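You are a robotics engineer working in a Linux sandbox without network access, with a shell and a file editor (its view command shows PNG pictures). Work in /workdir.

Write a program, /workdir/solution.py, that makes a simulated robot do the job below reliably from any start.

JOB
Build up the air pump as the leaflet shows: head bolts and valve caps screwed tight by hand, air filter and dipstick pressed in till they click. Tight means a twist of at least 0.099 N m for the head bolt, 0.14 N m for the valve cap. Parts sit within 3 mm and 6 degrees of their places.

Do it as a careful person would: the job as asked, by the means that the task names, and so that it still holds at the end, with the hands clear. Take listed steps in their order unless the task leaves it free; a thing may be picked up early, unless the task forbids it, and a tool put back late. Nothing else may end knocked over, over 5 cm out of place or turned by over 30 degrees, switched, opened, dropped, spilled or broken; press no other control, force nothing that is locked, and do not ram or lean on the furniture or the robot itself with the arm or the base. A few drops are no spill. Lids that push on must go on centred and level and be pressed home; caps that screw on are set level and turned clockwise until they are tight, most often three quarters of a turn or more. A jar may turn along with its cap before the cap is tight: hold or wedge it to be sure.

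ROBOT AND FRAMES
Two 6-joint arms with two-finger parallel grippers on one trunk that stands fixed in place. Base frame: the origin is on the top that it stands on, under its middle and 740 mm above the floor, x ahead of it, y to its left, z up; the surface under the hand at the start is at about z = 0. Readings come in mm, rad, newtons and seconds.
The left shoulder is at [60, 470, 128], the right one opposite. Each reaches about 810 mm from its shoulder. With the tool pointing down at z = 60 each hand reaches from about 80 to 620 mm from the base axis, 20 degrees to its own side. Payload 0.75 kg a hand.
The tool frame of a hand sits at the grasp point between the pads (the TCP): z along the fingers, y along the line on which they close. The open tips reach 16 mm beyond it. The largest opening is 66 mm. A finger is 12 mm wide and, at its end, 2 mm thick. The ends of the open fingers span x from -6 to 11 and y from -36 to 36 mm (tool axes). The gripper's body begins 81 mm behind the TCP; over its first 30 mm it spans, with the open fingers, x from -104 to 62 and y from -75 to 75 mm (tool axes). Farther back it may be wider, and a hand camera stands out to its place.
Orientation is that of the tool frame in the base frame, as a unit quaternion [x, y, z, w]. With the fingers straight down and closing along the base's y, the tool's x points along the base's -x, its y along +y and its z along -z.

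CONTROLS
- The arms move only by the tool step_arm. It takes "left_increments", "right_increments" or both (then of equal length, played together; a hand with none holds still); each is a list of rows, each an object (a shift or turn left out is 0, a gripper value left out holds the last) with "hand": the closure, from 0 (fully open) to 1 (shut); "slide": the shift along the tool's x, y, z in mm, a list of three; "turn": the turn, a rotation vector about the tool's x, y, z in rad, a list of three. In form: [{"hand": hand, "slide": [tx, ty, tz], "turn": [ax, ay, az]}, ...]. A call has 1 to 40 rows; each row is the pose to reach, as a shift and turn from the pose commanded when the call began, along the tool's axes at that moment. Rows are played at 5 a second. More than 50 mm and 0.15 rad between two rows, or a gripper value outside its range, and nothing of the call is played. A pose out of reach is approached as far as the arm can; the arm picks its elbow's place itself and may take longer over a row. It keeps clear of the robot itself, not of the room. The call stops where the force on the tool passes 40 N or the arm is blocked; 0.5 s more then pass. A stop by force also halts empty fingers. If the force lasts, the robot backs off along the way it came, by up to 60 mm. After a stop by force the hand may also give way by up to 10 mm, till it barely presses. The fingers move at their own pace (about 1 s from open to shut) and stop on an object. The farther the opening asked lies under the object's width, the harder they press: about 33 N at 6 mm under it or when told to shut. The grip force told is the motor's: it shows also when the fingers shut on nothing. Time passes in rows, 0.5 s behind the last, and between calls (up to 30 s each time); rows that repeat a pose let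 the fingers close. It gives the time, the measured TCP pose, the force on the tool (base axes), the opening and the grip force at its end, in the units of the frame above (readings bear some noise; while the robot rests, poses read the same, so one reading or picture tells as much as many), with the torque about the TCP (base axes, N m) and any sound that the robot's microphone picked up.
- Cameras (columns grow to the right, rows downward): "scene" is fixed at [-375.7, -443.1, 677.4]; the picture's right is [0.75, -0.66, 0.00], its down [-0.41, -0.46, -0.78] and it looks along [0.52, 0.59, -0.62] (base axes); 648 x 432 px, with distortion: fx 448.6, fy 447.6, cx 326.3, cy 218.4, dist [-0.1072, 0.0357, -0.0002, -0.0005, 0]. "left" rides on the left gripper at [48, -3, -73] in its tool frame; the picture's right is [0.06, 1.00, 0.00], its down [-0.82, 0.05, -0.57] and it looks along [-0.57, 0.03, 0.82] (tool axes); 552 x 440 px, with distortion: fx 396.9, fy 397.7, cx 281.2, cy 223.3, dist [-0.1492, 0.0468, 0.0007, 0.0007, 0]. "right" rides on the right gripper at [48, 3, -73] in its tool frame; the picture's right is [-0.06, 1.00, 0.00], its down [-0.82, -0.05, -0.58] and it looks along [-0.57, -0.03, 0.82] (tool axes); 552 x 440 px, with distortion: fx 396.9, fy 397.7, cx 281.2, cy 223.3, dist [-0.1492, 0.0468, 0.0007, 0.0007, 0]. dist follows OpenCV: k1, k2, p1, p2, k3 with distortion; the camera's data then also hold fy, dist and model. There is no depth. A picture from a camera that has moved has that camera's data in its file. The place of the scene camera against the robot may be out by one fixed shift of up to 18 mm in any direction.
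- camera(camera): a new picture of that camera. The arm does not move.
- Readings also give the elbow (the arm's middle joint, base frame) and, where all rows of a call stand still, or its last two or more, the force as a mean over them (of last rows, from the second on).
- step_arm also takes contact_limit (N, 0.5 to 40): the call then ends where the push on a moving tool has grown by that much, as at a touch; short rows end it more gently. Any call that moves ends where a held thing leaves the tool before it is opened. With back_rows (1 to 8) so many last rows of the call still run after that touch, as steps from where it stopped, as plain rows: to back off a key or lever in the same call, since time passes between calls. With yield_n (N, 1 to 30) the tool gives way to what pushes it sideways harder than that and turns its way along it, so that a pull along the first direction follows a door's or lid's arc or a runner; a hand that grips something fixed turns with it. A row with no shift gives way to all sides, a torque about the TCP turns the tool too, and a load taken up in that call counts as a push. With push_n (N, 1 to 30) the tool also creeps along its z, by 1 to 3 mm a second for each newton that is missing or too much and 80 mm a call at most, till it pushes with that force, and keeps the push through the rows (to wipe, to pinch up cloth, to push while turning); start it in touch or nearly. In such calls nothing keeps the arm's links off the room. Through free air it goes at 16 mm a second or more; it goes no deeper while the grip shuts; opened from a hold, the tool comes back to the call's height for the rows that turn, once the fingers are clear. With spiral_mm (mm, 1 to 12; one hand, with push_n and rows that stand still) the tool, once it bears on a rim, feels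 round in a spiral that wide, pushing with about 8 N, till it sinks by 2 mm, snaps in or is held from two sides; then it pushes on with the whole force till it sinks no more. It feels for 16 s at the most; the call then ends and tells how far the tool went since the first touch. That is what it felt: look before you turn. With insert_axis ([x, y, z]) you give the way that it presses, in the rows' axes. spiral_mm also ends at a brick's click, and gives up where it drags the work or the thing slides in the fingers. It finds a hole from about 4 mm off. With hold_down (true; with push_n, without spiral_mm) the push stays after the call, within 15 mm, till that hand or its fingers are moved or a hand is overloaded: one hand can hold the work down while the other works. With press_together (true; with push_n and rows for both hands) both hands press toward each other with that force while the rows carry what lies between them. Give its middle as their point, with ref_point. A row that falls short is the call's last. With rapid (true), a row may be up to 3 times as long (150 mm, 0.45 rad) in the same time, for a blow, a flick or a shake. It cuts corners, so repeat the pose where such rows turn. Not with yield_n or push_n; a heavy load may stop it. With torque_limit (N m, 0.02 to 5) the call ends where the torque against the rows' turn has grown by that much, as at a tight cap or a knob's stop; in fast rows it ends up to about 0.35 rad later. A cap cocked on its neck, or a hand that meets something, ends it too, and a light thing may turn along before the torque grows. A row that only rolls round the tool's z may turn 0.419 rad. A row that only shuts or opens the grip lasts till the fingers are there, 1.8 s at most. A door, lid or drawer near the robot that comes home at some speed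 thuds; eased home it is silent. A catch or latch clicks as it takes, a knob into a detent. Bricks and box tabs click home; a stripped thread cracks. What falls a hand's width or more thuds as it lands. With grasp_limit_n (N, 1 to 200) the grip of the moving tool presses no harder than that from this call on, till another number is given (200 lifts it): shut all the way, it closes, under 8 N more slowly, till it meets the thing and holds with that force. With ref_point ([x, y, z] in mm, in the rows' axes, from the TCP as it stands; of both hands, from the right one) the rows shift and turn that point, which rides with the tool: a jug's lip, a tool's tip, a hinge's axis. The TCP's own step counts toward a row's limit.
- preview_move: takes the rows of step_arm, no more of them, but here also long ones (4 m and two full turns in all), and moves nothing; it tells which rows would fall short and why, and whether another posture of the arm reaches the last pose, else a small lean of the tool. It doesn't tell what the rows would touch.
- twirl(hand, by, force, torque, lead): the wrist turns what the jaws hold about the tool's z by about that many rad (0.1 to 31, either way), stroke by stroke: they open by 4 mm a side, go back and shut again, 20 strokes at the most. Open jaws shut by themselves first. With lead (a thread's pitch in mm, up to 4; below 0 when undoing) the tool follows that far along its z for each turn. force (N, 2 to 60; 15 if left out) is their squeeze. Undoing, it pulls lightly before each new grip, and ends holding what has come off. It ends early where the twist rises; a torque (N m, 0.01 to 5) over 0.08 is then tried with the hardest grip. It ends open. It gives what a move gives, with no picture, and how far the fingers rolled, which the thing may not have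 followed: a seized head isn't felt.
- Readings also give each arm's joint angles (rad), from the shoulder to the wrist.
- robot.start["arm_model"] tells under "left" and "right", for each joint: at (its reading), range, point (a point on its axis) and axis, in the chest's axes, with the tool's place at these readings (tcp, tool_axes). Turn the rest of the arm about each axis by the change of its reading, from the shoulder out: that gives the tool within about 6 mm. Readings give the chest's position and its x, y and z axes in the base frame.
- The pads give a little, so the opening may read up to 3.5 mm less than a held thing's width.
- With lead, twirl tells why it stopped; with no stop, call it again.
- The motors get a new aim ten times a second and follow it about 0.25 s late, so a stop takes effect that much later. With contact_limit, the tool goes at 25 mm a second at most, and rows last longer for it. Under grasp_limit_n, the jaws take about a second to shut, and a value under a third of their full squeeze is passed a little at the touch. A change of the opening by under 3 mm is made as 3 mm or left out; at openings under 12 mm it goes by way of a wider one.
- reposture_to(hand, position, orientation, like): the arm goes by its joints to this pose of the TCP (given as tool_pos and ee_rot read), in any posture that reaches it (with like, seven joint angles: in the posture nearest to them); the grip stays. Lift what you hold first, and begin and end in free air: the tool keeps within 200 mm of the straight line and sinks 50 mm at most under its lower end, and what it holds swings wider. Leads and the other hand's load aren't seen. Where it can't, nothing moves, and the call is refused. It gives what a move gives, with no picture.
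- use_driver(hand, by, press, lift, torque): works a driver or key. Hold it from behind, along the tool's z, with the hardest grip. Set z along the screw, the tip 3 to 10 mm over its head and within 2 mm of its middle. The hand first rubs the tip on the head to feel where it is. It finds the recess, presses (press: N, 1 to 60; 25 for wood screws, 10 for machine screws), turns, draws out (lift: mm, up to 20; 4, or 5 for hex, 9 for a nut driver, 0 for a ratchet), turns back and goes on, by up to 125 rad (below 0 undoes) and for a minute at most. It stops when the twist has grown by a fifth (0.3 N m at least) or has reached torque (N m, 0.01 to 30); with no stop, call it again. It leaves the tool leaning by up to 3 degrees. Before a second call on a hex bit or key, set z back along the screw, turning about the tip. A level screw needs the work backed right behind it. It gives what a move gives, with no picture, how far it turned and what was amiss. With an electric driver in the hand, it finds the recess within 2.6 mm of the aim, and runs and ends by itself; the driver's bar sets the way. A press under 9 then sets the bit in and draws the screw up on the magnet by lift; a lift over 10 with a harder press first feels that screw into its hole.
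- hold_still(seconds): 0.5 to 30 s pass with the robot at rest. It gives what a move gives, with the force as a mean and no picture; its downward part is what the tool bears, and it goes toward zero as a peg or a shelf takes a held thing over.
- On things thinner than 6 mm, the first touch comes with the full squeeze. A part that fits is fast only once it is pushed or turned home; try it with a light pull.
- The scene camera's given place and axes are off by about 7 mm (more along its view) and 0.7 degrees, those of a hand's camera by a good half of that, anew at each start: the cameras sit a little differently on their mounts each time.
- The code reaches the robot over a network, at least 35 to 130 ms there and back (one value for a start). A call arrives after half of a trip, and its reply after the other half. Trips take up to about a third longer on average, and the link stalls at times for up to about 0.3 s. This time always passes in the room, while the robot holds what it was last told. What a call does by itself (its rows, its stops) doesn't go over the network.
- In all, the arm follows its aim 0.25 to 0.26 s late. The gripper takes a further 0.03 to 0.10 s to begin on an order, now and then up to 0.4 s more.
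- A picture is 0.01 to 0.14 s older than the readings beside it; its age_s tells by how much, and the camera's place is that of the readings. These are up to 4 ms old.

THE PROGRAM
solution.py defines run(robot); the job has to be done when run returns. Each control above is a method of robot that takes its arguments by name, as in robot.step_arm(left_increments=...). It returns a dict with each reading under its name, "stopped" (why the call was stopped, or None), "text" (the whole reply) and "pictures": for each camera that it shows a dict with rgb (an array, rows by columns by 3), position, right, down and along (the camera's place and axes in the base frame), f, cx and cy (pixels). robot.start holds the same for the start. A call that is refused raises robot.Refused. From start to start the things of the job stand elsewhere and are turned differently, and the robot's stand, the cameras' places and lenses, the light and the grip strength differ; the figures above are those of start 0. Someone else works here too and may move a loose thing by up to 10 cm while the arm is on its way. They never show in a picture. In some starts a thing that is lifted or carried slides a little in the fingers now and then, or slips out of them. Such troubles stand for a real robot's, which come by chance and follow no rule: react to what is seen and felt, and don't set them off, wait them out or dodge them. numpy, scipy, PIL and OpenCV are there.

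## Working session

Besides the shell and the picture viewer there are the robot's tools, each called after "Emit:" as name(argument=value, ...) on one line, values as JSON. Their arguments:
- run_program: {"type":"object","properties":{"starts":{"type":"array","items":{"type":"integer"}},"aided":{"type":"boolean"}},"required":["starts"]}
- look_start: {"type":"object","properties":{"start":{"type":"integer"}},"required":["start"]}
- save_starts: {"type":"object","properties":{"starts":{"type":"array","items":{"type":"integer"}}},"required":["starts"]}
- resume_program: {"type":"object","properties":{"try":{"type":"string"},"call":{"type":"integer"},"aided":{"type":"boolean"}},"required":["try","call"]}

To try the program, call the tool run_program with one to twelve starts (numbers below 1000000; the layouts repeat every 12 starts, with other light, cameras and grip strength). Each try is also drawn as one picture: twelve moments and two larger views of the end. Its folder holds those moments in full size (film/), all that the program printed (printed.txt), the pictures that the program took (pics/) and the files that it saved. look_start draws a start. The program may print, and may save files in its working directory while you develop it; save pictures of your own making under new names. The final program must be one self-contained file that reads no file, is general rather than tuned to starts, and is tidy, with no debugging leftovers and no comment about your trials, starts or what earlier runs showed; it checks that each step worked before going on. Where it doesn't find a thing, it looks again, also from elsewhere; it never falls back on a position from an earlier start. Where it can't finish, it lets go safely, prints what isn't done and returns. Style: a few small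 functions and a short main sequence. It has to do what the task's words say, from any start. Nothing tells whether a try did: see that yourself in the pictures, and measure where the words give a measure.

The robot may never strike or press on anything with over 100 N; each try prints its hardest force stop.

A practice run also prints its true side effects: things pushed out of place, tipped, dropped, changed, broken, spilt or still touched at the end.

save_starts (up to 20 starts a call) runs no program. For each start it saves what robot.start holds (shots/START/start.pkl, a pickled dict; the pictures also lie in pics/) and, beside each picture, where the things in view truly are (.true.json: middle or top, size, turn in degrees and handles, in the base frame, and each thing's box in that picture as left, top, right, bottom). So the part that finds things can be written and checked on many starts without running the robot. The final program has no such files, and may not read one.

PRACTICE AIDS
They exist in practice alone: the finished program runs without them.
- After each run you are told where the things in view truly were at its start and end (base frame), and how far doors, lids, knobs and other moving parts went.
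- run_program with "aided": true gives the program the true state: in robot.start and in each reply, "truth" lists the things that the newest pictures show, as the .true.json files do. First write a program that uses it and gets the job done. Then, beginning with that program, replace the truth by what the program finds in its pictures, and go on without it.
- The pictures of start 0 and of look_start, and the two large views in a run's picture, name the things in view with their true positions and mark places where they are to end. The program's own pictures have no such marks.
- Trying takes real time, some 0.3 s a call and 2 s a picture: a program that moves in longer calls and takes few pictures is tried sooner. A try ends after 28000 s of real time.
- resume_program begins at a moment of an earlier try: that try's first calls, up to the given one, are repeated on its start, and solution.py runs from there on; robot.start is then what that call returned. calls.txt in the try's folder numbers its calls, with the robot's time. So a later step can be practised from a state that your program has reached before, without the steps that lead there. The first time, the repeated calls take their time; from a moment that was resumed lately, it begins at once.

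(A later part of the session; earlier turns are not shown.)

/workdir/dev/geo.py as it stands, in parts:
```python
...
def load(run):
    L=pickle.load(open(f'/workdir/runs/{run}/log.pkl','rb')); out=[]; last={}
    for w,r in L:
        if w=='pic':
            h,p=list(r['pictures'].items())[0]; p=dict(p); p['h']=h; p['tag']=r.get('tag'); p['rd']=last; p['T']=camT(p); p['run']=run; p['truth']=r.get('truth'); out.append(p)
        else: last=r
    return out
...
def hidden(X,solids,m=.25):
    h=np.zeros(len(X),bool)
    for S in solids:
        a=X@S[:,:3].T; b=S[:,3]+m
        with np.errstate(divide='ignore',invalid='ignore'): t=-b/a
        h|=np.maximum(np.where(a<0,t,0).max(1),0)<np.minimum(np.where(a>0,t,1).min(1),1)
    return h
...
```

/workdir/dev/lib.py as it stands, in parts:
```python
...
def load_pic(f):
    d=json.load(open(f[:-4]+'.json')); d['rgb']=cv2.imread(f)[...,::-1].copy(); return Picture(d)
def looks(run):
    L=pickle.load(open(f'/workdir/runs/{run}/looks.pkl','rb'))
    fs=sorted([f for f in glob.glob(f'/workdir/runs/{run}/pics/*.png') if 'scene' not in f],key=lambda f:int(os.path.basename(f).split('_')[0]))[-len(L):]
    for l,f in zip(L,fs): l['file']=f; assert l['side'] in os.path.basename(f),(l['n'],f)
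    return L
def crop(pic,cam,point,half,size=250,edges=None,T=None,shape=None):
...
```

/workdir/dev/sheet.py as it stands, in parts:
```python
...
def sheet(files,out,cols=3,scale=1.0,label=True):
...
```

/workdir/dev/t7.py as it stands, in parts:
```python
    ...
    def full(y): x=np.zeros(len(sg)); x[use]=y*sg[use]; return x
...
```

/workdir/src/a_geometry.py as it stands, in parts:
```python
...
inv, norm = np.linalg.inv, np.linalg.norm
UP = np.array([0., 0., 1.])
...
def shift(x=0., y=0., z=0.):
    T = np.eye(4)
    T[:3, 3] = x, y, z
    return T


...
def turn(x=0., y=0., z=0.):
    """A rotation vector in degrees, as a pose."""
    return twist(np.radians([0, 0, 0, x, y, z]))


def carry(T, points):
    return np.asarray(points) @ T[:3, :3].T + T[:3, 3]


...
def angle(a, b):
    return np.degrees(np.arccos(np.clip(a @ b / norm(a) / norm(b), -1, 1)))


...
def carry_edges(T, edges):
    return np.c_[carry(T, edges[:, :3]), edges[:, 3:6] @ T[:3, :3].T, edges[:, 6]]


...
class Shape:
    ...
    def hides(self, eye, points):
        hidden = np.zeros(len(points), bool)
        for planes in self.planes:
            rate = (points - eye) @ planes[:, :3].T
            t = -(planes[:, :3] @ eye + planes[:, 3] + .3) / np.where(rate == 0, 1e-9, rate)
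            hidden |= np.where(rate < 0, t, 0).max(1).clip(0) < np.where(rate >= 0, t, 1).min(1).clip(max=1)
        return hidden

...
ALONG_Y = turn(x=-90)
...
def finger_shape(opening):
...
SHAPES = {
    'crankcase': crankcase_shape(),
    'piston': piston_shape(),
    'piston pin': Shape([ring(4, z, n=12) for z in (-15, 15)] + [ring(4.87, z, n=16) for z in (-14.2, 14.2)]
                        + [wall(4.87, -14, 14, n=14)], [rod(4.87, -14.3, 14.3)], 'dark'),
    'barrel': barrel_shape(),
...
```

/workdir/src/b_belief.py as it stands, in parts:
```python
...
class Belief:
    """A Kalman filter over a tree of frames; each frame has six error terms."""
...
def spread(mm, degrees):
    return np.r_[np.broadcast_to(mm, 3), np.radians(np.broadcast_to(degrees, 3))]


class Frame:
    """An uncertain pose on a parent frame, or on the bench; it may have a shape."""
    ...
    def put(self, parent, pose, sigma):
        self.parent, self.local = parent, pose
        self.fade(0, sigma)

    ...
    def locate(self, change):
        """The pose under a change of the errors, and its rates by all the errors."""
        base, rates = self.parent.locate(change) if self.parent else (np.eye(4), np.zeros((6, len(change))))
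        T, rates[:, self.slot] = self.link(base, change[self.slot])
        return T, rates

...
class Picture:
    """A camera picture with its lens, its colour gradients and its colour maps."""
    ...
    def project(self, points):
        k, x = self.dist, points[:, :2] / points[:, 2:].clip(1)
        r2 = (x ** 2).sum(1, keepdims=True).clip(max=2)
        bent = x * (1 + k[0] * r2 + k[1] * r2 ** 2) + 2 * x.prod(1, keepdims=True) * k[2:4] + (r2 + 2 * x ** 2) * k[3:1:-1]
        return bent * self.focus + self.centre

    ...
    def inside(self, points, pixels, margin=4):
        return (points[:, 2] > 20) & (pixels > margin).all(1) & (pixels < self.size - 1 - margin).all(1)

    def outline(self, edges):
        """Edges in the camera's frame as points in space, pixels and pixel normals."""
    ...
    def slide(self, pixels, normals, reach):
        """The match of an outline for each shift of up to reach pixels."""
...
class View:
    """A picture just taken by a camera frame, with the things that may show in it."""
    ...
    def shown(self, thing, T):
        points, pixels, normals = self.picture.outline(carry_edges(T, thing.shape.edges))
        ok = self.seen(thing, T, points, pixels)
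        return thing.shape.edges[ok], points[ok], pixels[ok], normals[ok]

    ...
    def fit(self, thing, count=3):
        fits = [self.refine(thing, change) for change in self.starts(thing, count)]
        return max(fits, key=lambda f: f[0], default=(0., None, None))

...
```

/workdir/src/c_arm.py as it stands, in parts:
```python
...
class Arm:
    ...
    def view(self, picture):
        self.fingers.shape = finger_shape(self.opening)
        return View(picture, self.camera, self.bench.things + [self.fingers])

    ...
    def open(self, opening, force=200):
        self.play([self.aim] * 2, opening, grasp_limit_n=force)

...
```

```bash
cd /workdir; cat dev/extra_bolts.py dev/extra_small.py dev/extra_press.py; cat dev/sheet.py
```

```text
def tell(name):
    log('TRUTH', [(o['centre'], o['yaw'], o.get('tilt'), o['foot_top_z']) for o in DEV.newtruth if NAMES.get(o['name'], o['name']) == name and norm(np.array(o['centre'][:2]) - DEV.bench.pump.pose[:2, 3]) < 65])
def insert_bolt(bench, hole):
    arm, bolt, pump, head = bench.right, bench.find('head bolt'), bench.pump, bench.all('head')[0]
    park(bench.left)
    seated = head.pose @ shift(*hole, -62)
    goal = take(arm, bolt, grips_at(95, yaws=range(0, 360, 60), leans=(0, 8, 16, 24)), 13, spins(shift(z=15) @ seated, 20), (np.sign(hole[0]) * 15, 0, 100), spare=6)
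    arm.feed(arm.tool, shift(z=30) @ arm.tool.pose, UP, step=4, push=15)
    mouth = shift(z=67) @ goal
    bring(arm, shift(np.sign(hole[0]) * 15) @ mouth, 26)
    arm.feed(bolt, shift(z=3) @ mouth)
    track_pump(arm)
    log('short', arm.feed(bolt, shift(z=-15) @ mouth), arm.feed(bolt, shift(z=-5) @ goal, step=8))
    let_go(arm)
    bolt.put(pump, inv(pump.pose) @ shift(z=-7) @ goal, spread((.5, .5, 4), (.3, .3, 10)))
    arm.look().track(bolt); tell('head bolt')
def screw(bench, part, top, depth, width, pitch, torque):
    arm = bench.left
    park(bench.right)
    ahead = arm.swing(part.pose)[0]
    over = lambda height: hand_pose(carry(part.pose, (0, 0, top + 16 - depth + height)), ahead + 155)
    arm.travel(over(30), width + 12)
    track_pump(arm)
    for stroke in range(12):
        arm.feed(arm.tool, over(0), step=4)
        arm.open(0, 12)
        free = arm.roll(310, torque_limit=.08)
        if not free:
            arm.open(0)
            for _ in range(20):
                arm.roll(1.2); log('moment', arm.moment)
                if arm.moment[2] > torque:
                    break
        tight = arm.moment[2] > torque
        arm.open(width + 10)
        if not tight:
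            arm.roll(np.degrees(arm.joints.read[5]) - 157)
        part.local = part.local @ shift(z=-pitch * .86 * free)
        part.loosen(spread((.1, .1, 1), (.1, .1, 30)))
        arm.look().track(part); tell(part.name)
        if tight:
            break
    arm.nudge(45 * UP, pace=8)
def bolts_in(bench):
    for hole in BOLT_HOLES: insert_bolt(bench, hole)
def screw_bolt(bench, k):
    screw(bench, bench.all('head bolt')[k], 104, 13, 14, 1.4, .2)
def tell(name):
    log('TRUTH', [(o['centre'], o['yaw'], o.get('tilt'), o['foot_top_z']) for o in DEV.newtruth if NAMES.get(o['name'], o['name']) == name and norm(np.array(o['centre'][:2]) - DEV.bench.pump.pose[:2, 3]) < 65])
def drop_in(bench, name, seat, height, force, rest):
    arm, pump, head = bench.right, bench.pump, bench.all('head')[0]
    part = bench.find(name)
    mouth = take(arm, part, grips_at(height, 13), 15, spins(head.pose @ shift(*seat, 28)), 35 * UP, force, 6, [head])
    arm.back_off(25)
    check_hold(arm)
    bring(arm, mouth, 25)
    arm.feed(part, shift(z=3) @ mouth)
    track_pump(arm)
    log('short', arm.feed(part, shift(z=5.5 - height) @ mouth, step=2))
    check_hold(arm)
    let_go(arm, 4)
    part.put(pump, inv(pump.pose) @ shift(z=rest) @ mouth, spread(.5, 1))
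    track_pump(arm); tell(name)
def cap_on(bench, seat):
    arm, pump, head = bench.right, bench.pump, bench.all('head')[0]
    part = bench.find('valve cap')
    mouth = take(arm, part, grips_at(16, 12), 30, spins(head.pose @ shift(*seat, 24)), 45 * UP, 200, 4)
    arm.back_off(25)
    check_hold(arm)
    bring(arm, mouth, 35)
    arm.feed(part, shift(z=13) @ mouth)
    track_pump(arm)
    log('short', arm.feed(part, shift(z=-5) @ mouth, step=1.5, slow=30))
    check_hold(arm); tell('valve cap')
    let_go(arm, 4)
    track_pump(arm); tell('valve cap')
def small(bench):
    park(bench.left)
    for seat in SEATS: drop_in(bench, 'valve', seat, 10.5, 200, -23)
    for seat in SEATS: drop_in(bench, 'valve spring', seat, 11.5, 10, -9)
def screw(bench, part, top, depth, width, pitch, torque):
    arm = bench.left
    park(bench.right)
    ahead = arm.swing(part.pose)[0]
    over = lambda height: hand_pose(carry(part.pose, (0, 0, top + 16 - depth + height)), ahead + 155)
    arm.travel(over(25), width + 10)
    track_pump(arm)
    for stroke in range(6):
        arm.feed(arm.tool, over(0), step=4)
        arm.open(0, 12)
        arm.nudge(-4 * UP, pace=2)
        free = arm.roll(310, torque_limit=.08)
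        if not free:
            arm.open(0)
            for _ in range(20):
                arm.roll(1.2); log('moment', arm.moment)
                if arm.moment[2] > torque:
                    break
        tight = arm.moment[2] > torque
        arm.play([arm.read])
        arm.open(width + 8)
        if not tight:
            arm.roll(np.degrees(arm.joints.read[5]) - 157)
        part.loosen(spread((.2, .2, 1.5), (.5, .5, 0)))
        arm.look().track(part); tell(part.name)
        if tight:
            break
    arm.back_off(35)
def caps(bench):
    for seat in SEATS: cap_on(bench, seat)
def screw_caps(bench):
    for cap in bench.all('valve cap'): screw(bench, cap, 22, 9, 30, 1.5, .27)
def tell(name):
    log('TRUTH', [(o['centre'], o['yaw'], o.get('tilt'), o['foot_top_z']) for o in DEV.newtruth if NAMES.get(o['name'], o['name']) == name])
def phantom(bench):
    for seat in SEATS: bench.add('valve cap', shift(*seat, 129), parent=bench.pump)
def press(arm, part, goal):
    arm.settle()
    for k in range(16):
        arm.nudge(np.r_[.6 * (goal - part.pose)[:2, 3], -3], pace=1)
        if 'click' in arm.text or arm.force[2] > 33: break
    log('pressed', arm.text[-60:])
def fit_filter(bench):
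    arm, pump, head = bench.left, bench.pump, bench.all('head')[0]
    part = bench.find('air filter')
    mouth = take(arm, part, grips_at(50, 4), 43, spins(head.pose @ shift(z=20)), 35 * UP, 200, 6)
    arm.feed(arm.tool, shift(z=25) @ arm.tool.pose, UP, step=4, push=15)
    check_hold(arm)
    bring(arm, mouth, 35)
    arm.feed(part, shift(z=3) @ mouth)
    track_pump(arm)
    log('short', arm.feed(part, shift(z=-20) @ mouth, step=2, slow=30))
    check_hold(arm); tell(part.name)
    press(arm, part, mouth)
    check_hold(arm); tell(part.name)
    let_go(arm)
    track_pump(arm); tell(part.name)
def fit_dipstick(bench):
    arm, pump = bench.left, bench.pump
    part = bench.find('dipstick')
    goal = take(arm, part, grips_at(36, 11, leans=(15, 20, 25, 30, 35, 40, 45)), 20, spins(pump.pose @ shift(*FILLER) @ shift(z=-27.7), 10), 45 * UP, 200, 4)
    log('goal', dev_pose(inv(pump.pose) @ goal @ inv(part.pose) @ arm.tool.pose), arm.room(goal @ inv(part.pose) @ arm.tool.pose, 28))
    arm.feed(arm.tool, shift(z=30) @ arm.tool.pose, UP, step=4, push=15)
    check_hold(arm)
    bring(arm, goal, 45)
    arm.feed(part, shift(z=31) @ goal)
    track_pump(arm)
    log('short', arm.feed(part, shift(z=-3) @ goal, step=2, slow=30))
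    check_hold(arm); tell(part.name)
    press(arm, part, goal)
    check_hold(arm); tell(part.name)
    let_go(arm, 4)
    track_pump(arm); tell(part.name)
import sys,cv2,numpy as np,os
def sheet(files,out,cols=3,scale=1.0,label=True):
    ims=[]
    for f in files:
        im=cv2.imread(f) if isinstance(f,str) else f.copy()
        im=cv2.resize(im,None,fx=scale,fy=scale,interpolation=cv2.INTER_CUBIC if scale>1 else cv2.INTER_AREA)
        if label and isinstance(f,str): cv2.putText(im,os.path.basename(f)[:-4],(4,14),0,0.5,(0,255,255),1)
        ims.append(im)
    H=max(i.shape[0] for i in ims); W=max(i.shape[1] for i in ims)
    rows=(len(ims)+cols-1)//cols
    S=np.zeros((rows*H,cols*W,3),np.uint8)
    for k,im in enumerate(ims):
        S[k//cols*H:k//cols*H+im.shape[0],k%cols*W:k%cols*W+im.shape[1]]=im
    cv2.imwrite(out,S)
if __name__=='__main__':
    sheet(sys.argv[4:],sys.argv[1],int(sys.argv[2]),float(sys.argv[3]))
```

```bash
cd /workdir; for i in 0 1 2 3 4 5 6 7 8 9 10 11; do echo "== $i"; grep -E "track crankcase" runs/025_start$i/log.txt | awk '{printf "%s ", $4}'; echo; tail -4 runs/025_start$i/log.txt | cut -c1-160; done
```

```text
== 0
0.77 0.81 0.79 0.78 0.75 0.78 0.77 0.85 0.80 0.83 
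[101] left [-0.61 -0.39 -0.00  3.06 -0.08 -1.03] [1.21 1.71 0.15] [1.27 2.99 8.98]
[101] right [-0.05 -0.23 -0.14  2.46 -1.33 -0.84] [-0.86 -1.65  0.42] [ 1.61  4.45 13.06]
[101] pump [153.05  49.17  -0.00] r[ 0.01 -0.01  0.07]
[101] === checkpoint setup2 134s cpu 9
== 1
0.75 0.77 0.81 0.79 0.75 0.73 0.80 0.83 0.80 0.82 
[102] left [-0.41 -0.49 -0.04  1.50  0.29  1.71] [1.79 1.43 0.44] [-4.66 -2.88 -7.07]
[102] right [ 0.12 -0.10 -0.33 -0.29 -0.28 -1.64] [-0.32  0.33  0.01] [0.33 2.39 4.59]
[102] pump [156.19  50.23  -0.00] r[ 0.00 -0.02  0.09]
[102] === checkpoint setup2 133s cpu 9
== 2
0.77 0.84 0.80 0.81 0.78 0.80 0.80 0.82 0.78 0.80 
[101] left [-0.09  0.25  0.09  0.37  0.26  2.95] [-0.21  1.51 -0.09] [ 2.95 -0.93 -4.21]
[101] right [-0.33 -0.34  0.47  1.42 -0.39 -1.01] [ 1.03 -0.67  0.09] [-1.23  0.10  2.81]
[101] pump [153.59  51.38   0.00] r[-0.00  0.01  0.02]
[101] === checkpoint setup2 130s cpu 9
== 3
0.78 0.76 0.77 0.83 0.77 0.79 0.79 0.85 0.76 0.79 
[101] left [ 0.18  0.01  0.04 -0.31  0.22  1.97] [ 2.54 -1.78 -0.13] [ 0.72 -2.98  3.92]
[101] right [ 1.14 -0.20  0.29 -3.02 -1.49  5.59] [-1.41  1.92  0.55] [0.95 2.32 0.87]
[101] pump [155.71  49.04  -0.00] r[ 0.00 -0.00  0.08]
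[101] === checkpoint setup2 124s cpu 9
== 4
0.80 0.70 0.78 0.78 0.76 0.77 0.74 0.78 0.77 0.80 0.75 0.79 
[110] left [-0.81  0.01  0.22  0.96  0.75  0.52] [ 2.58 -0.11  0.35] [ 0.73  5.49 -6.39]
[110] right [ 0.23  0.00 -0.60  0.38 -1.30  0.45] [-1.86 -0.52 -0.03] [ 3.38 -3.62 -1.04]
[110] pump [157.89  49.92  -0.00] r[-0.01  0.00  0.31]
[110] === checkpoint setup2 146s cpu 10
== 5
0.80 0.75 0.79 0.78 0.75 0.85 0.76 0.78 0.76 0.85 0.77 0.81 
[110] left [ 0.58 -0.19  0.26 -0.14 -0.43  0.38] [-0.25 -0.86  0.23] [-1.91 -2.11  8.30]
[110] right [ 0.23  0.00  0.38 -0.95  1.43  6.45] [0.86 0.02 0.11] [-1.08 -3.70 -1.43]
[110] pump [150.02  48.35  -0.00] r[ 0.00  0.01 -0.32]
[110] === checkpoint setup2 139s cpu 10
== 6
0.84 0.72 0.79 0.75 0.78 0.81 0.78 0.77 0.80 0.83 0.80 0.82 
[111] left [-0.87 -0.01 -0.12  3.40 -1.87  4.44] [-0.56  2.44 -0.46] [ 0.97 -0.33  0.25]
[111] right [-1.14 -0.26 -0.34  2.11  0.59  2.05] [ 0.47 -2.63  0.27] [ 4.18  2.71 -1.14]
[111] pump [160.45  47.96   0.00] r[ 0.00 -0.00 -0.15]
[111] === checkpoint setup2 135s cpu 10
== 7
0.75 0.75 0.74 0.72 0.76 0.75 0.80 0.75 0.79 
[98] left [-0.64 -0.51 -0.21  2.74  0.92 -0.03] [-0.91  3.80  0.28] [-2.64 -1.89  5.85]
[98] right [-1.15 -0.41  0.25  4.00  1.05  0.04] [ 1.54 -2.33  0.02] [ 0.43  0.40 -3.66]
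[98] pump [151.50  51.20  -0.00] r[ 0.00 -0.02  0.10]
[98] === checkpoint setup2 124s cpu 9
== 8
0.79 0.72 0.75 0.72 0.69 0.69 0.76 0.75 0.74 0.76 
[101] left [-0.19 -0.11 -0.12  1.94 -0.66  3.09] [-0.33  1.20  0.28] [ 3.85 -3.72 -1.58]
[101] right [-0.45  0.31 -0.34 -0.94  2.72  0.80] [ 0.78 -0.61 -0.35] [-3.27  1.90  1.76]
[101] pump [155.04  48.39   0.00] r[-0.00  0.01 -0.51]
[101] === checkpoint setup2 128s cpu 10
== 9
0.74 0.70 0.75 0.77 0.72 0.76 0.75 0.79 0.76 0.76 
[101] left [ 0.87 -0.14  0.25 -2.35 -1.12 -0.26] [-1.70 -0.66  0.32] [ 1.03 -3.52  1.77]
[101] right [ 0.00  0.11 -0.11  0.05  1.50  0.04] [1.99 1.26 0.33] [-0.79  1.00  7.94]
[101] pump [153.92  51.42  -0.00] r[ 0.00 -0.00 -0.31]
[101] === checkpoint setup2 126s cpu 9
== 10
0.84 0.81 0.82 0.79 0.82 0.80 0.79 0.80 0.81 0.79 0.81 
[106] left [-0.42 -0.24  0.39  0.10  0.21  2.49] [-0.17  1.42 -0.08] [ 1.64 -3.03  2.32]
[106] right [-0.61 -0.38 -0.26  3.59 -0.79 -1.25] [ 0.81 -1.51  0.52] [-0.79 -1.61  0.19]
[106] pump [155.25  51.48  -0.00] r[ 0.00 -0.01  0.54]
[106] === checkpoint setup2 142s cpu 10
== 11
0.82 0.81 0.75 0.79 0.79 0.81 0.82 0.78 0.80 0.80 0.81 0.76 
[111] left [ 0.62  0.28 -0.00 -3.06 -0.82  2.11] [ 0.16 -2.69 -0.10] [-3.30  0.16 -1.00]
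[111] right [ 0.72 -0.10 -0.15 -1.98 -1.09 -5.31] [-0.10  2.21  0.49] [ 2.42  0.18 -0.36]
[111] pump [159.50 -49.66  -0.00] r[-0.00 -0.00 -0.09]
[111] === checkpoint setup2 143s cpu 10
```

```bash
cd /workdir; cat > dev/t13.py <<'E'
exec(open('/workdir/dev/lib.py').read())
run=sys.argv[1]
L=looks(run)
print([(l['n'],l['side']) for l in L])
S=[l for l in L if l['side']=='right'][-7:]+[l for l in L if l['side']=='left'][-7:]
sheet([l['file'] for l in S],'/workdir/v/s.png',4,0.85)
print(json.dumps(S[0]['truth'],indent=0)[:900])
E
python3 dev/t13.py 025_start3
```

```text
[(8, 'right'), (12, 'right'), (16, 'right'), (20, 'right'), (23, 'right'), (26, 'right'), (29, 'right'), (33, 'right'), (38, 'right'), (42, 'right'), (48, 'left'), (52, 'left'), (56, 'left'), (61, 'left'), (65, 'left'), (69, 'left'), (74, 'left'), (77, 'left'), (80, 'left'), (83, 'left'), (86, 'left'), (90, 'left'), (95, 'left'), (99, 'left')]
[
{
"name": "piston",
"centre": [
12.0,
99.0,
17.0
],
"size": [
36.0,
36.0,
34.0
],
"yaw": -102.0,
"tilt": 0,
"foot_top_z": [
0.0,
34.0
]
},
{
"name": "piston pin",
"centre": [
25.0,
-100.0,
21.0
],
"size": [
10.0,
10.0,
30.0
],
"yaw": 1.0,
"tilt": 90,
"foot_top_z": [
15.0,
26.0
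]
},
{
"name": "cylinder barrel",
"centre": [
12.0,
280.0,
28.0
],
"size": [
58.0,
58.0,
56.0
],
"yaw": -105.0,
"tilt": 0,
"foot_top_z": [
0.0,
56.0
]
},
{
"name": "cylinder head",
"centre": [
133.0,
206.0,
14.0
],
"size": [
124.0,
58.0,
28.0
],
"yaw": -83.0,
"tilt": 0,
"foot_top_z": [
0.0,
28.0
]
},
{
"name": "brass valve",
"centre": [
-15.0,
-128.0,
7.0
],
"size": [
15.0,
15.0,
14.0
],
"yaw": -74.0,
"tilt": 0,
"foot_top_z": [
0.0,
14.0
]
},
{
"name": "valve spring",
"centre": [
25.0,
-186.0,
8.0
],
"size": [
14.0,
14.0,
15.0
],
"yaw": -105.0,
"tilt": 0,
"foot_top_z": [
0.0,
15.0
]
},
{
"name": "brass valve",
"c
```

View /workdir/v/s.png

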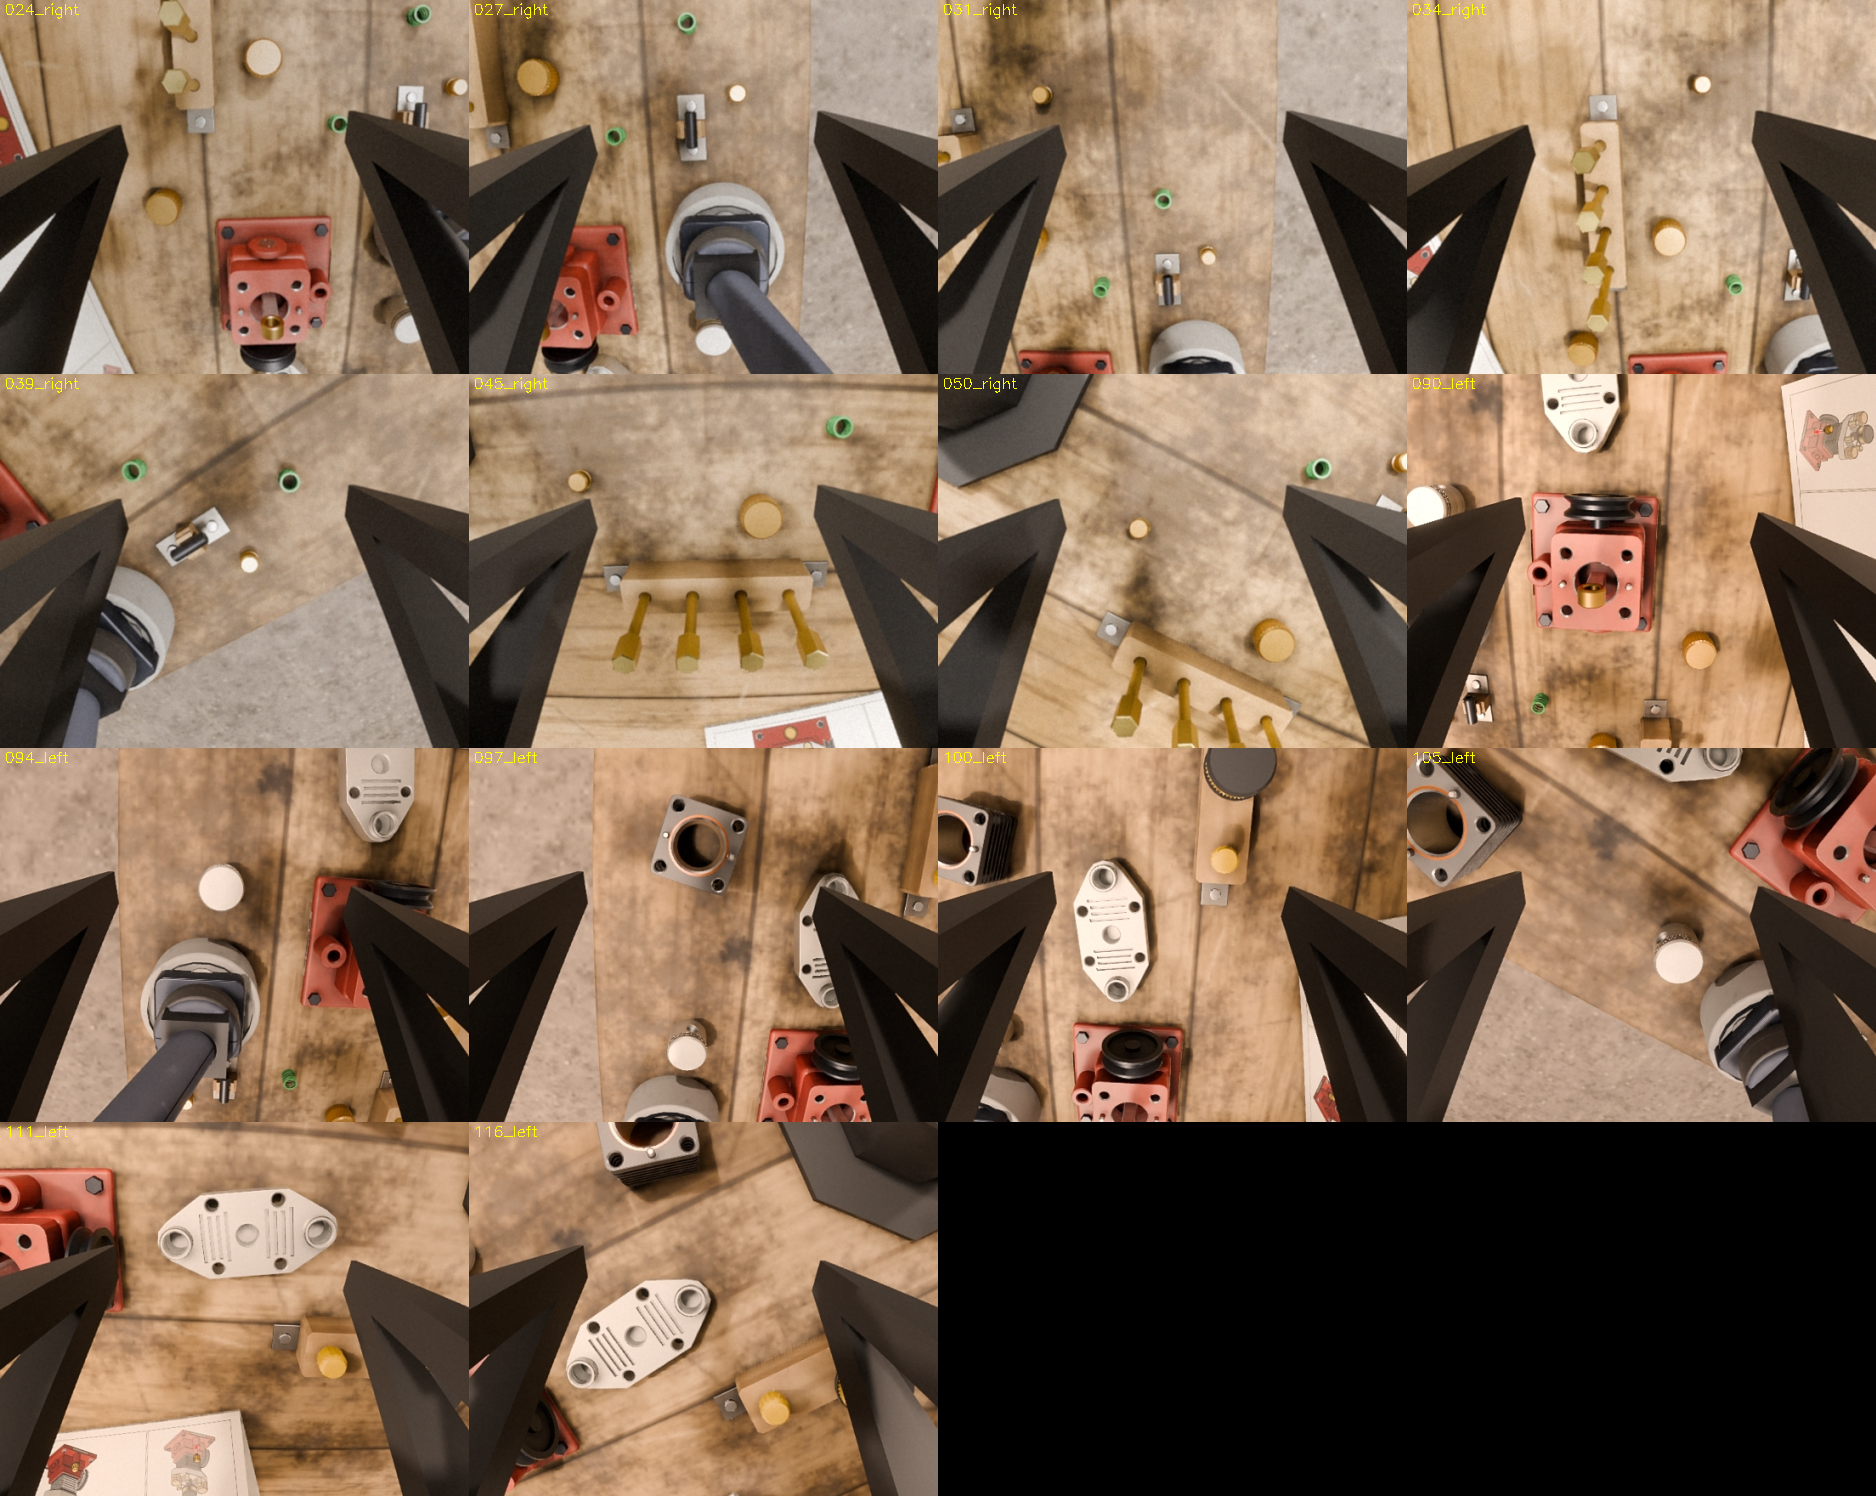

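```bash
cd /workdir; cp -r src src_old1; cat > src/d_find.py <<'E'


# ----------------------------------------------------------------- finding

def spins(T, step=15, span=360):
    return [T @ turn(z=a) for a in range(0, span, step)]


class Snapshot(View):
    """A view kept for later, with its camera taken as exact, to try out guesses on."""
    SIZE, FOCUS = 640, 380

    def __init__(self, view):
        belief, eye = Belief(), view.camera.pose
        self.probe, self.fingers = Frame(belief), Frame(belief, None, view.things[-1].pose)
        self.fingers.shape = view.things[-1].shape
        super().__init__(view.picture, Frame(belief, None, eye), [])
        cx, cy = self.SIZE / 2 - self.FOCUS * eye[:2, 2] / eye[2, 2] * (-1, 1)
        u, v = np.meshgrid(np.arange(self.SIZE) - cx, np.arange(self.SIZE) - cy)
        rays = np.c_[u.ravel(), -v.ravel(), np.full(u.size, -self.FOCUS)] @ eye[:3, :3]
        pixels = self.picture.project(rays).reshape(self.SIZE, -1, 2).astype(np.float32)
        self.plan = Picture(dict(rgb=cv2.remap(self.picture.rgb, pixels, None, cv2.INTER_CUBIC), f=self.FOCUS, cx=cx, cy=cy,
                                 position=eye[:3, 3], right=(1, 0, 0), down=(0, -1, 0), along=-UP))

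    def guesses(self, shape, rests, count):
        """Poses that the part might have, from its top's outline in the picture as seen from straight above."""
        eye, half, scores = self.plan.read_pose, self.SIZE // 2, []
        for rest in rests:
            T = inv(eye) @ shift(*eye[:2, 3]) @ rest
            edges = carry_edges(T, shape.edges)
            points, pixels, normals = self.plan.outline(edges[np.abs(edges[:, 5]) < .5])
            top = ~shape.hides(inv(T)[:3, 3], carry(inv(T), points))
            top &= points[:, 2] < np.median(points[top, 2]) + 8
            some = np.flatnonzero(top)[::top.sum() // 100 + 1]
            scores.append(self.plan.slide(pixels[some] - self.plan.centre + half, normals[some], half))
        best, which, depth = np.max(scores, axis=0), np.argmax(scores, axis=0), np.median(points[top, 2])
        v, u = np.nonzero((best == cv2.dilate(best, np.ones((15, 15)))) & (best > .3))
        return [shift(*eye[:2, 3] + ((u[k], v[k]) - self.plan.centre) * (1, -1) * depth / self.FOCUS) @ rests[which[v[k], u[k]]]
                for k in np.argsort(-best[v, u])[:count]]

    def judge(self, shape, T, things, mm=2.5):
        """The match and the fitted pose of a guess, or None if too much of it is hidden."""
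        self.probe.shape, self.things = shape, things + [self.fingers]
        self.probe.put(None, T, spread((mm, mm, .1), (.05, .05, 4)))
        relative = inv(self.camera.pose) @ T
        points = self.picture.outline(carry_edges(relative, shape.edges))[0]
        if len(self.shown(self.probe, relative)[0]) < .7 * (~shape.hides(inv(relative)[:3, 3], carry(inv(relative), points))).sum():
            return None
        match, change, _ = self.fit(self.probe, 1)
        return (match, self.probe.locate(change)[0]) if match else None
E
cat > dev/t14.py <<'E'
exec(open('/workdir/dev/lib.py').read())
NAMES = {'cylinder barrel': 'barrel', 'cylinder head': 'head', 'brass valve': 'valve'}
RESTS={'barrel':spins(np.eye(4),10,90),'head':spins(np.eye(4),6,180),'piston':[np.eye(4)],'air filter':[shift(z=20)],'dipstick':[shift(z=4)],
 'head bolt':spins(shift(z=5),20,60),'piston pin':[T@ALONG_Y for T in spins(shift(z=20.8),15,180)],'valve cap':[np.eye(4)],'valve spring':[np.eye(4)],'valve':[np.eye(4)]}
def views(run):
    L=looks(run); out=[]
    for side in ('right','left'):
        for l in [l for l in L if l['side']==side][-7:]:
            b=Belief(); cam=Frame(b,None,l['cam']); f=Frame(b,None,l['tool']); f.shape=finger_shape(l['opening'])
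            s=Snapshot(View(load_pic(l['file']),cam,[f])); s.l=l; out.append(s)
    things=[Frame(b,None,T,name=n) for n,T in L[-1]['things'] if n]
    truth={}
    for l in L:
        for o in l['truth']: truth[(NAMES.get(o['name'],o['name']),tuple(o['centre']))]=o
    return out,things,truth
if __name__=='__main__':
  res=[]
  for i in map(int,sys.argv[1:]):
    t0=time.time(); S,things,truth=views(f'025_start{i}')
    for name,rests in RESTS.items():
        sh=SHAPES[name]; found=[]
        for s in S:
            for T in s.guesses(sh,rests,8):
                if any(norm(T[:2,3]-F[:2,3])<6 for _,F,_ in found): continue
                j=s.judge(sh,T,things)
                if j and j[0]>.4:
                    ms=[(k,q.judge(sh,j[1],things)) for k,q in enumerate(S)]
                    ms=[(k,m[0]) for k,m in ms if m]
                    found.append(((sum(m for k,m in ms)+.3)/(len(ms)+1),j[1],ms))
        found.sort(key=lambda f:-f[0])
        tr=[np.array(c) for (n,c) in truth if n==name]
        txt=[]
        for sc,T,ms in found:
            d=min([norm(c[:2]-T[:2,3]) for c in tr],default=99)
            res.append((i,name,sc,T,ms,d))
            txt.append(f"{'T' if d<12 else 'f'}{sc:.2f}/{len(ms)}")
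        print(i,name,len(tr),' '.join(txt[:8]))
    print('time',time.time()-t0)
  pickle.dump(res,open('/tmp/res.pkl','wb'))
E
python3 dev/t14.py 3 0
```

```text
3 barrel 1 T0.69/2 T0.69/2 T0.69/2
3 head 1 T0.66/3
3 piston 1 T0.56/3 f0.33/4 f0.33/3
3 air filter 1 f0.26/3
3 dipstick 1 T0.63/3 T0.63/3 f0.51/5 f0.51/5 f0.51/3 f0.51/3 f0.50/3 f0.48/5
3 head bolt 4 T0.55/3 T0.49/3 T0.49/3 T0.48/3 T0.40/3
3 piston pin 1 T0.60/4 T0.55/4 f0.44/6 f0.38/6 f0.34/4 f0.33/4 f0.31/4 f0.30/4
3 valve cap 2 T0.65/5 T0.62/3 f0.61/3 f0.61/3 f0.37/3
3 valve spring 2 T0.77/5 T0.73/8 T0.73/8 f0.72/8 T0.72/7 T0.72/7 f0.50/4 f0.47/4
3 valve 2 f0.62/8 f0.62/5 f0.61/7 f0.61/8 f0.60/7 f0.60/8 T0.60/4 T0.53/4
time 50.54565691947937
0 barrel 1 T0.66/2
0 head 1 T0.65/3
0 piston 1 T0.56/4 f0.34/3
0 air filter 1 
0 dipstick 1 T0.61/3 f0.51/5 f0.49/3 f0.48/5 f0.46/3 f0.46/5 f0.46/6 f0.45/5
0 head bolt 4 T0.53/3 T0.53/2 T0.51/3 T0.51/3 T0.50/3 T0.50/3 T0.41/3 f0.27/2
0 piston pin 1 T0.62/5 T0.55/5 f0.43/5 f0.33/4 f0.33/6 f0.27/3 f0.27/4 f0.25/3
0 valve cap 2 T0.67/4 T0.62/3 f0.32/4 f0.32/3 f0.28/4
0 valve spring 2 T0.75/6 T0.75/6 T0.75/6 T0.72/3 f0.54/8 f0.50/4 f0.49/7 f0.46/3
0 valve 2 f0.68/6 f0.67/6 f0.67/6 T0.64/8 T0.64/8 T0.58/4 f0.56/3 f0.48/7
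time 47.236104249954224
```

```bash
cd /workdir; grep -h "=== step" runs/0{08,09,10,11,12,13}_start0/log.txt; ls runs/008_start0/ov | tr '\n' ' '; echo; grep -E "track (piston|barrel|head)|short|step" runs/008_start0/log.txt | cut -c1-130 | head -40
```

```text
[0] === step dev_setup
[56] === step fit_piston
[104] === step fit_pin
[56] === step orbit
[56] === step selfmap
[56] === step orbit
[104] === step fit_pin
[176] === step push_pin
[207] === step stack(bench,'barrel',DECK,46,(0,90,180,270))
[267] === step stack(bench,'head',BARREL_TOP,19,(90,270))
0000.jpg 0006.jpg 0009.jpg 0012.jpg 0015.jpg 0028.jpg 0031.jpg 0034.jpg 0038.jpg 0041.jpg 0044.jpg 0048.jpg 0060.jpg 0062.jpg 0076.jpg 0079.jpg 0081.jpg 0083.jpg 0101.jpg 0104.jpg 
[0] === step dev_setup
[56] === step fit_piston
[60]   track piston 0.71 moved [-0.39  0.17 -0.02] at [-154.02   55.24    0.03] r[ 0.00  0.01 -7.03]
[62]   track piston 0.68 moved [-0.04 -0.12 -0.14] at [-154.06   55.16    0.03] r[ 0.00  0.02 -6.23]
[76]   track piston 0.70 moved [ 0.24  0.38 -0.11] at [-153.99   55.18    0.02] r[ 0.00  0.01 -6.13]
[79]   track piston 0.66 moved [0.08 0.07 0.03] at [ 2.42  0.06 32.32] r[ 69.94 165.41   0.58]
[81]   track piston 0.68 moved [-0.01 -0.06 -0.14] at [ 2.38  0.01 32.46] r[ 70.09 165.38   0.70]
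[83]   track piston 0.68 moved [-0.03  0.02  0.00] at [ 2.42  0.01 32.45] r[ 70.27 165.35   0.67]
[100] short 2.532999663928436
[101]   track piston 0.68 moved [ 0.04 -0.03  0.03] at [ 2.37  0.02 32.42] r[ 70.32 165.23   0.73]
[104]   track piston 0.70 moved [-0.16  0.10  0.19] at [-0.65 -0.30 65.09] r[0.07 0.10 0.67]
```

```bash
cd /workdir; cat > dev/t15.py <<'E'
exec(open('/workdir/dev/lib.py').read())
ims=[]
for run in ['008_start0']+[f'025_start{i}' for i in range(12)]:
    L=looks(run); c={'piston':[],'cylinder barrel':[]}
    for l in L:
        for o in l['truth']:
            if o['name'] in c and o['foot_top_z'][0]<1:
                pic=load_pic(l['file']); P=carry(inv(l['cam']),[o['centre']]); uv=pic.project(P)
                if pic.inside(P,uv,30)[0]:
                    v=l['cam'][:3,3]-o['centre']; c[o['name']].append((angle(v,UP),norm(v),l,o))
    for n,key in (('piston',lambda e:-e[0]),('cylinder barrel',lambda e:e[1])):
        if c[n]:
            a,d,l,o=sorted(c[n],key=key)[0]; im=crop(load_pic(l['file']),l['cam'],np.array(o['centre'])+(0,0,20 if n!='piston' else 0),32 if n=='piston' else 50,220)
            cv2.putText(im,f'{run[-2:]} {a:.0f} {d:.0f}',(2,12),0,.45,(0,255,255)); ims.append(im)
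sheet(ims,'/workdir/v/s.png',8)
E
python3 dev/t15.py
```

```text
Traceback (most recent call last):
  File "/workdir/dev/t15.py", line 4, in <module>
    L=looks(run); c={'piston':[],'cylinder barrel':[]}
  File "<string>", line 9, in looks
FileNotFoundError: [Errno 2] No such file or directory: '/workdir/runs/008_start0/looks.pkl'
```

View /workdir/v/s.png

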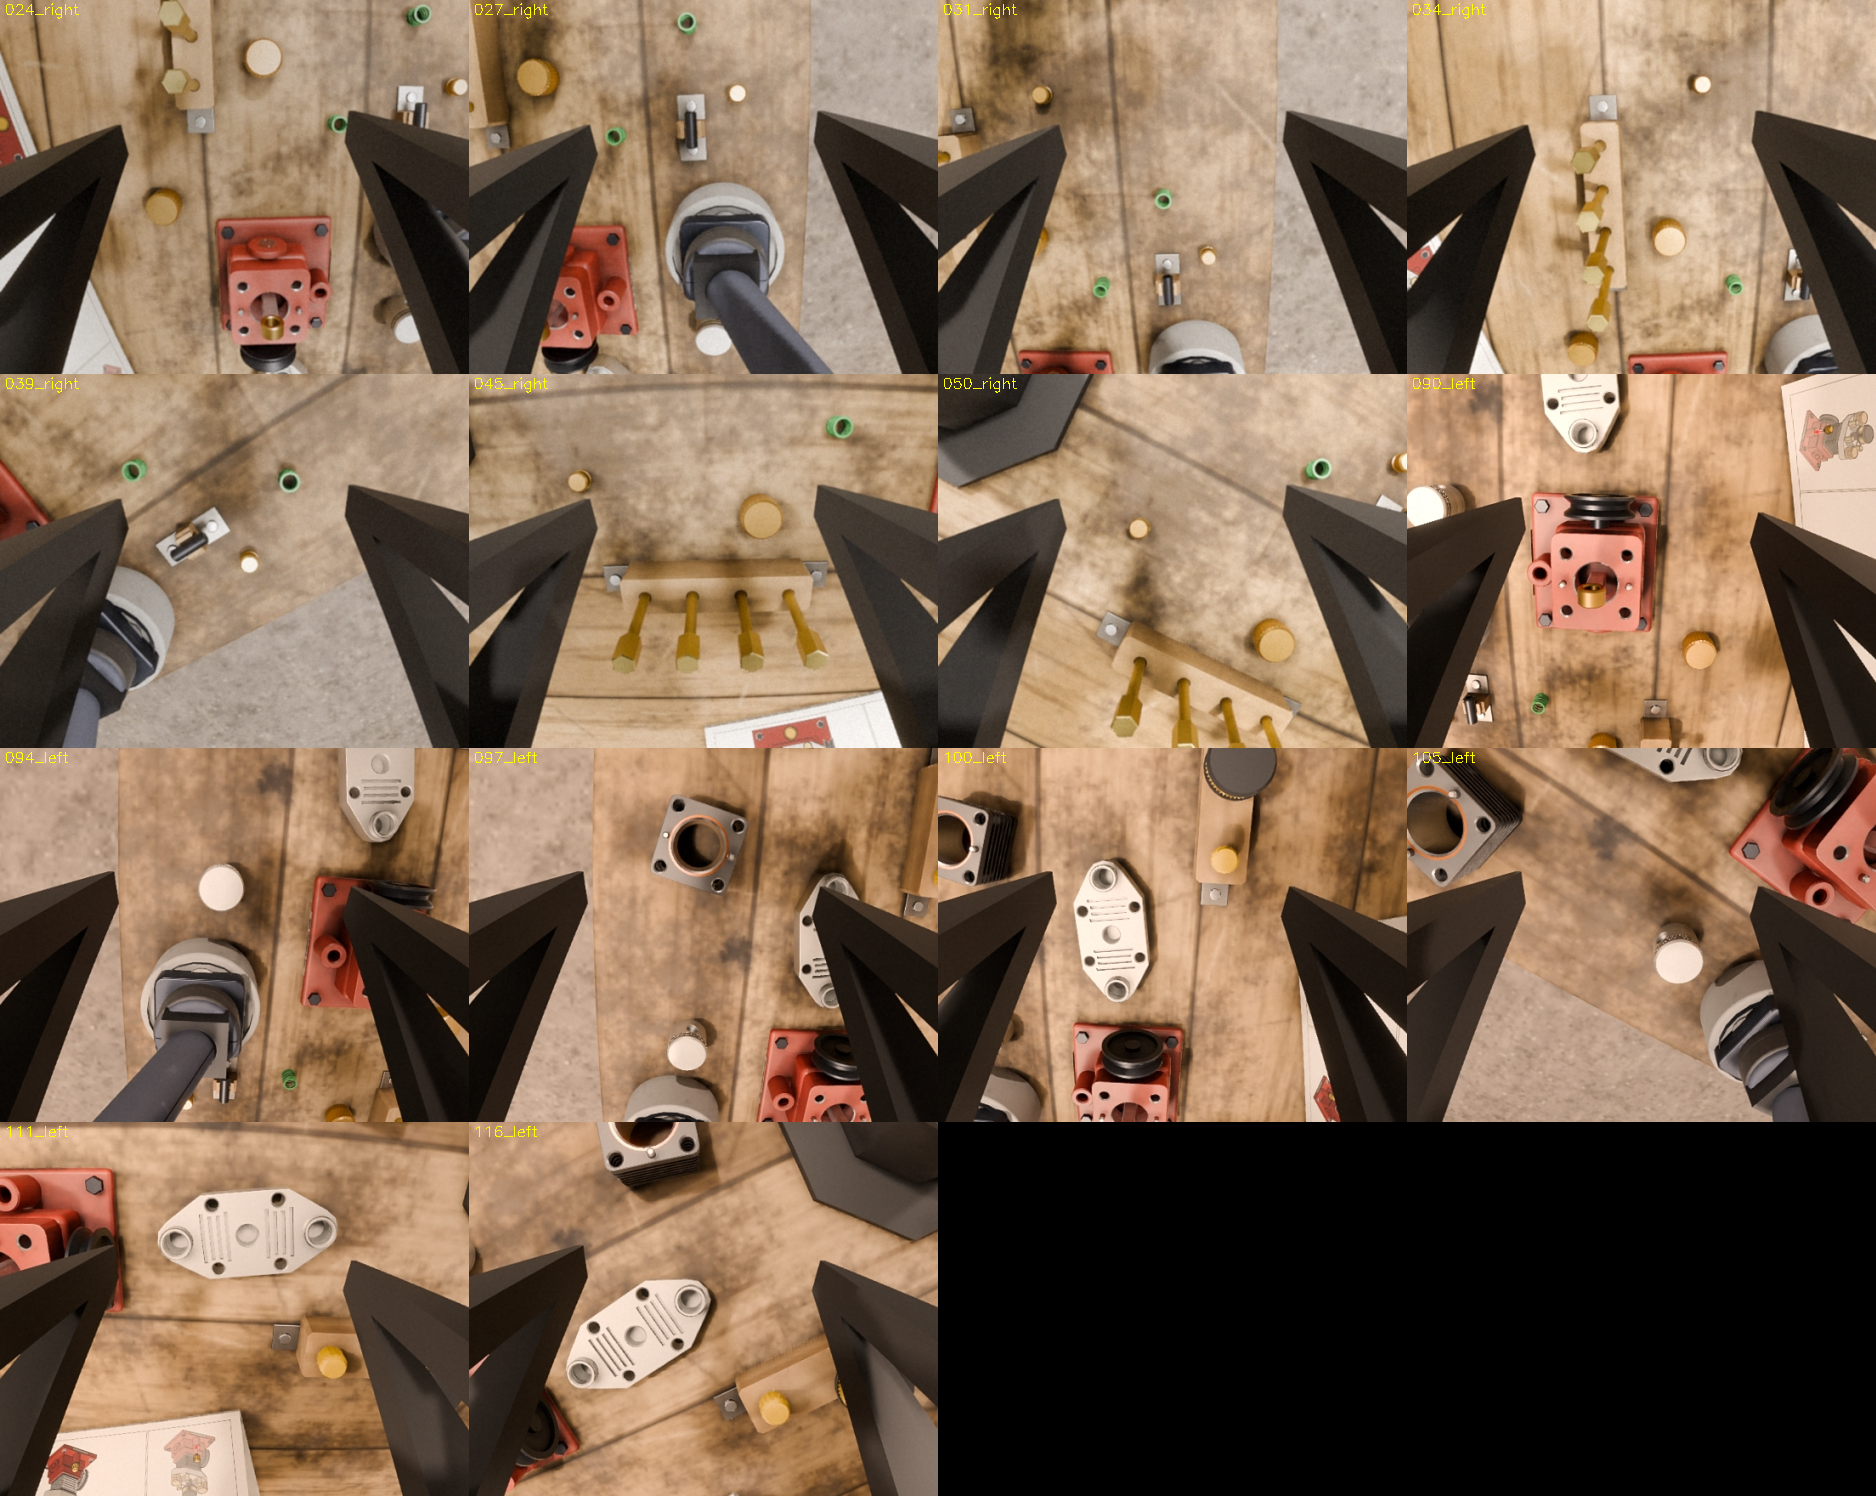

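```bash
cd /workdir; sed -i "s/\['008_start0'\]+//" dev/t15.py; rm v/s.png; python3 dev/t15.py; ls v/s.png; for i in 0 1 2 3 4 5 6 7 8 9 10 11; do python3 - <<E
import json,glob
seen={}
for f in glob.glob('/workdir/shots/$i/pics/*.true.json'):
    d=json.load(open(f)); d=d if isinstance(d,list) else d.get('things')
    for o in d:
        if o['name'] in('piston','cylinder barrel','cylinder head'): seen[o['name']]=o.get('yaw',o.get('turn'))
print($i,seen)
E
done
```

```text
v/s.png
0 {'piston': -96.0, 'cylinder barrel': -77.0, 'cylinder head': -98.0}
1 {'piston': -60.0, 'cylinder barrel': -80.0, 'cylinder head': -96.0}
2 {'piston': -125.0, 'cylinder barrel': -60.0, 'cylinder head': -83.0}
3 {'piston': -102.0, 'cylinder barrel': -105.0, 'cylinder head': -83.0}
4 {'piston': -71.0, 'cylinder barrel': -107.0, 'cylinder head': -91.0}
5 {'piston': -91.0, 'cylinder barrel': -75.0, 'cylinder head': -95.0}
6 {'piston': -109.0, 'cylinder head': -96.0}
7 {'piston': -90.0, 'cylinder barrel': -91.0, 'cylinder head': -94.0}
8 {'piston': -105.0, 'cylinder barrel': -84.0, 'cylinder head': -94.0}
9 {'piston': -62.0, 'cylinder barrel': -95.0, 'cylinder head': -85.0}
10 {'piston': -59.0, 'cylinder barrel': -59.0, 'cylinder head': -96.0}
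11 {'piston': -114.0, 'cylinder barrel': -61.0, 'cylinder head': -98.0}
```

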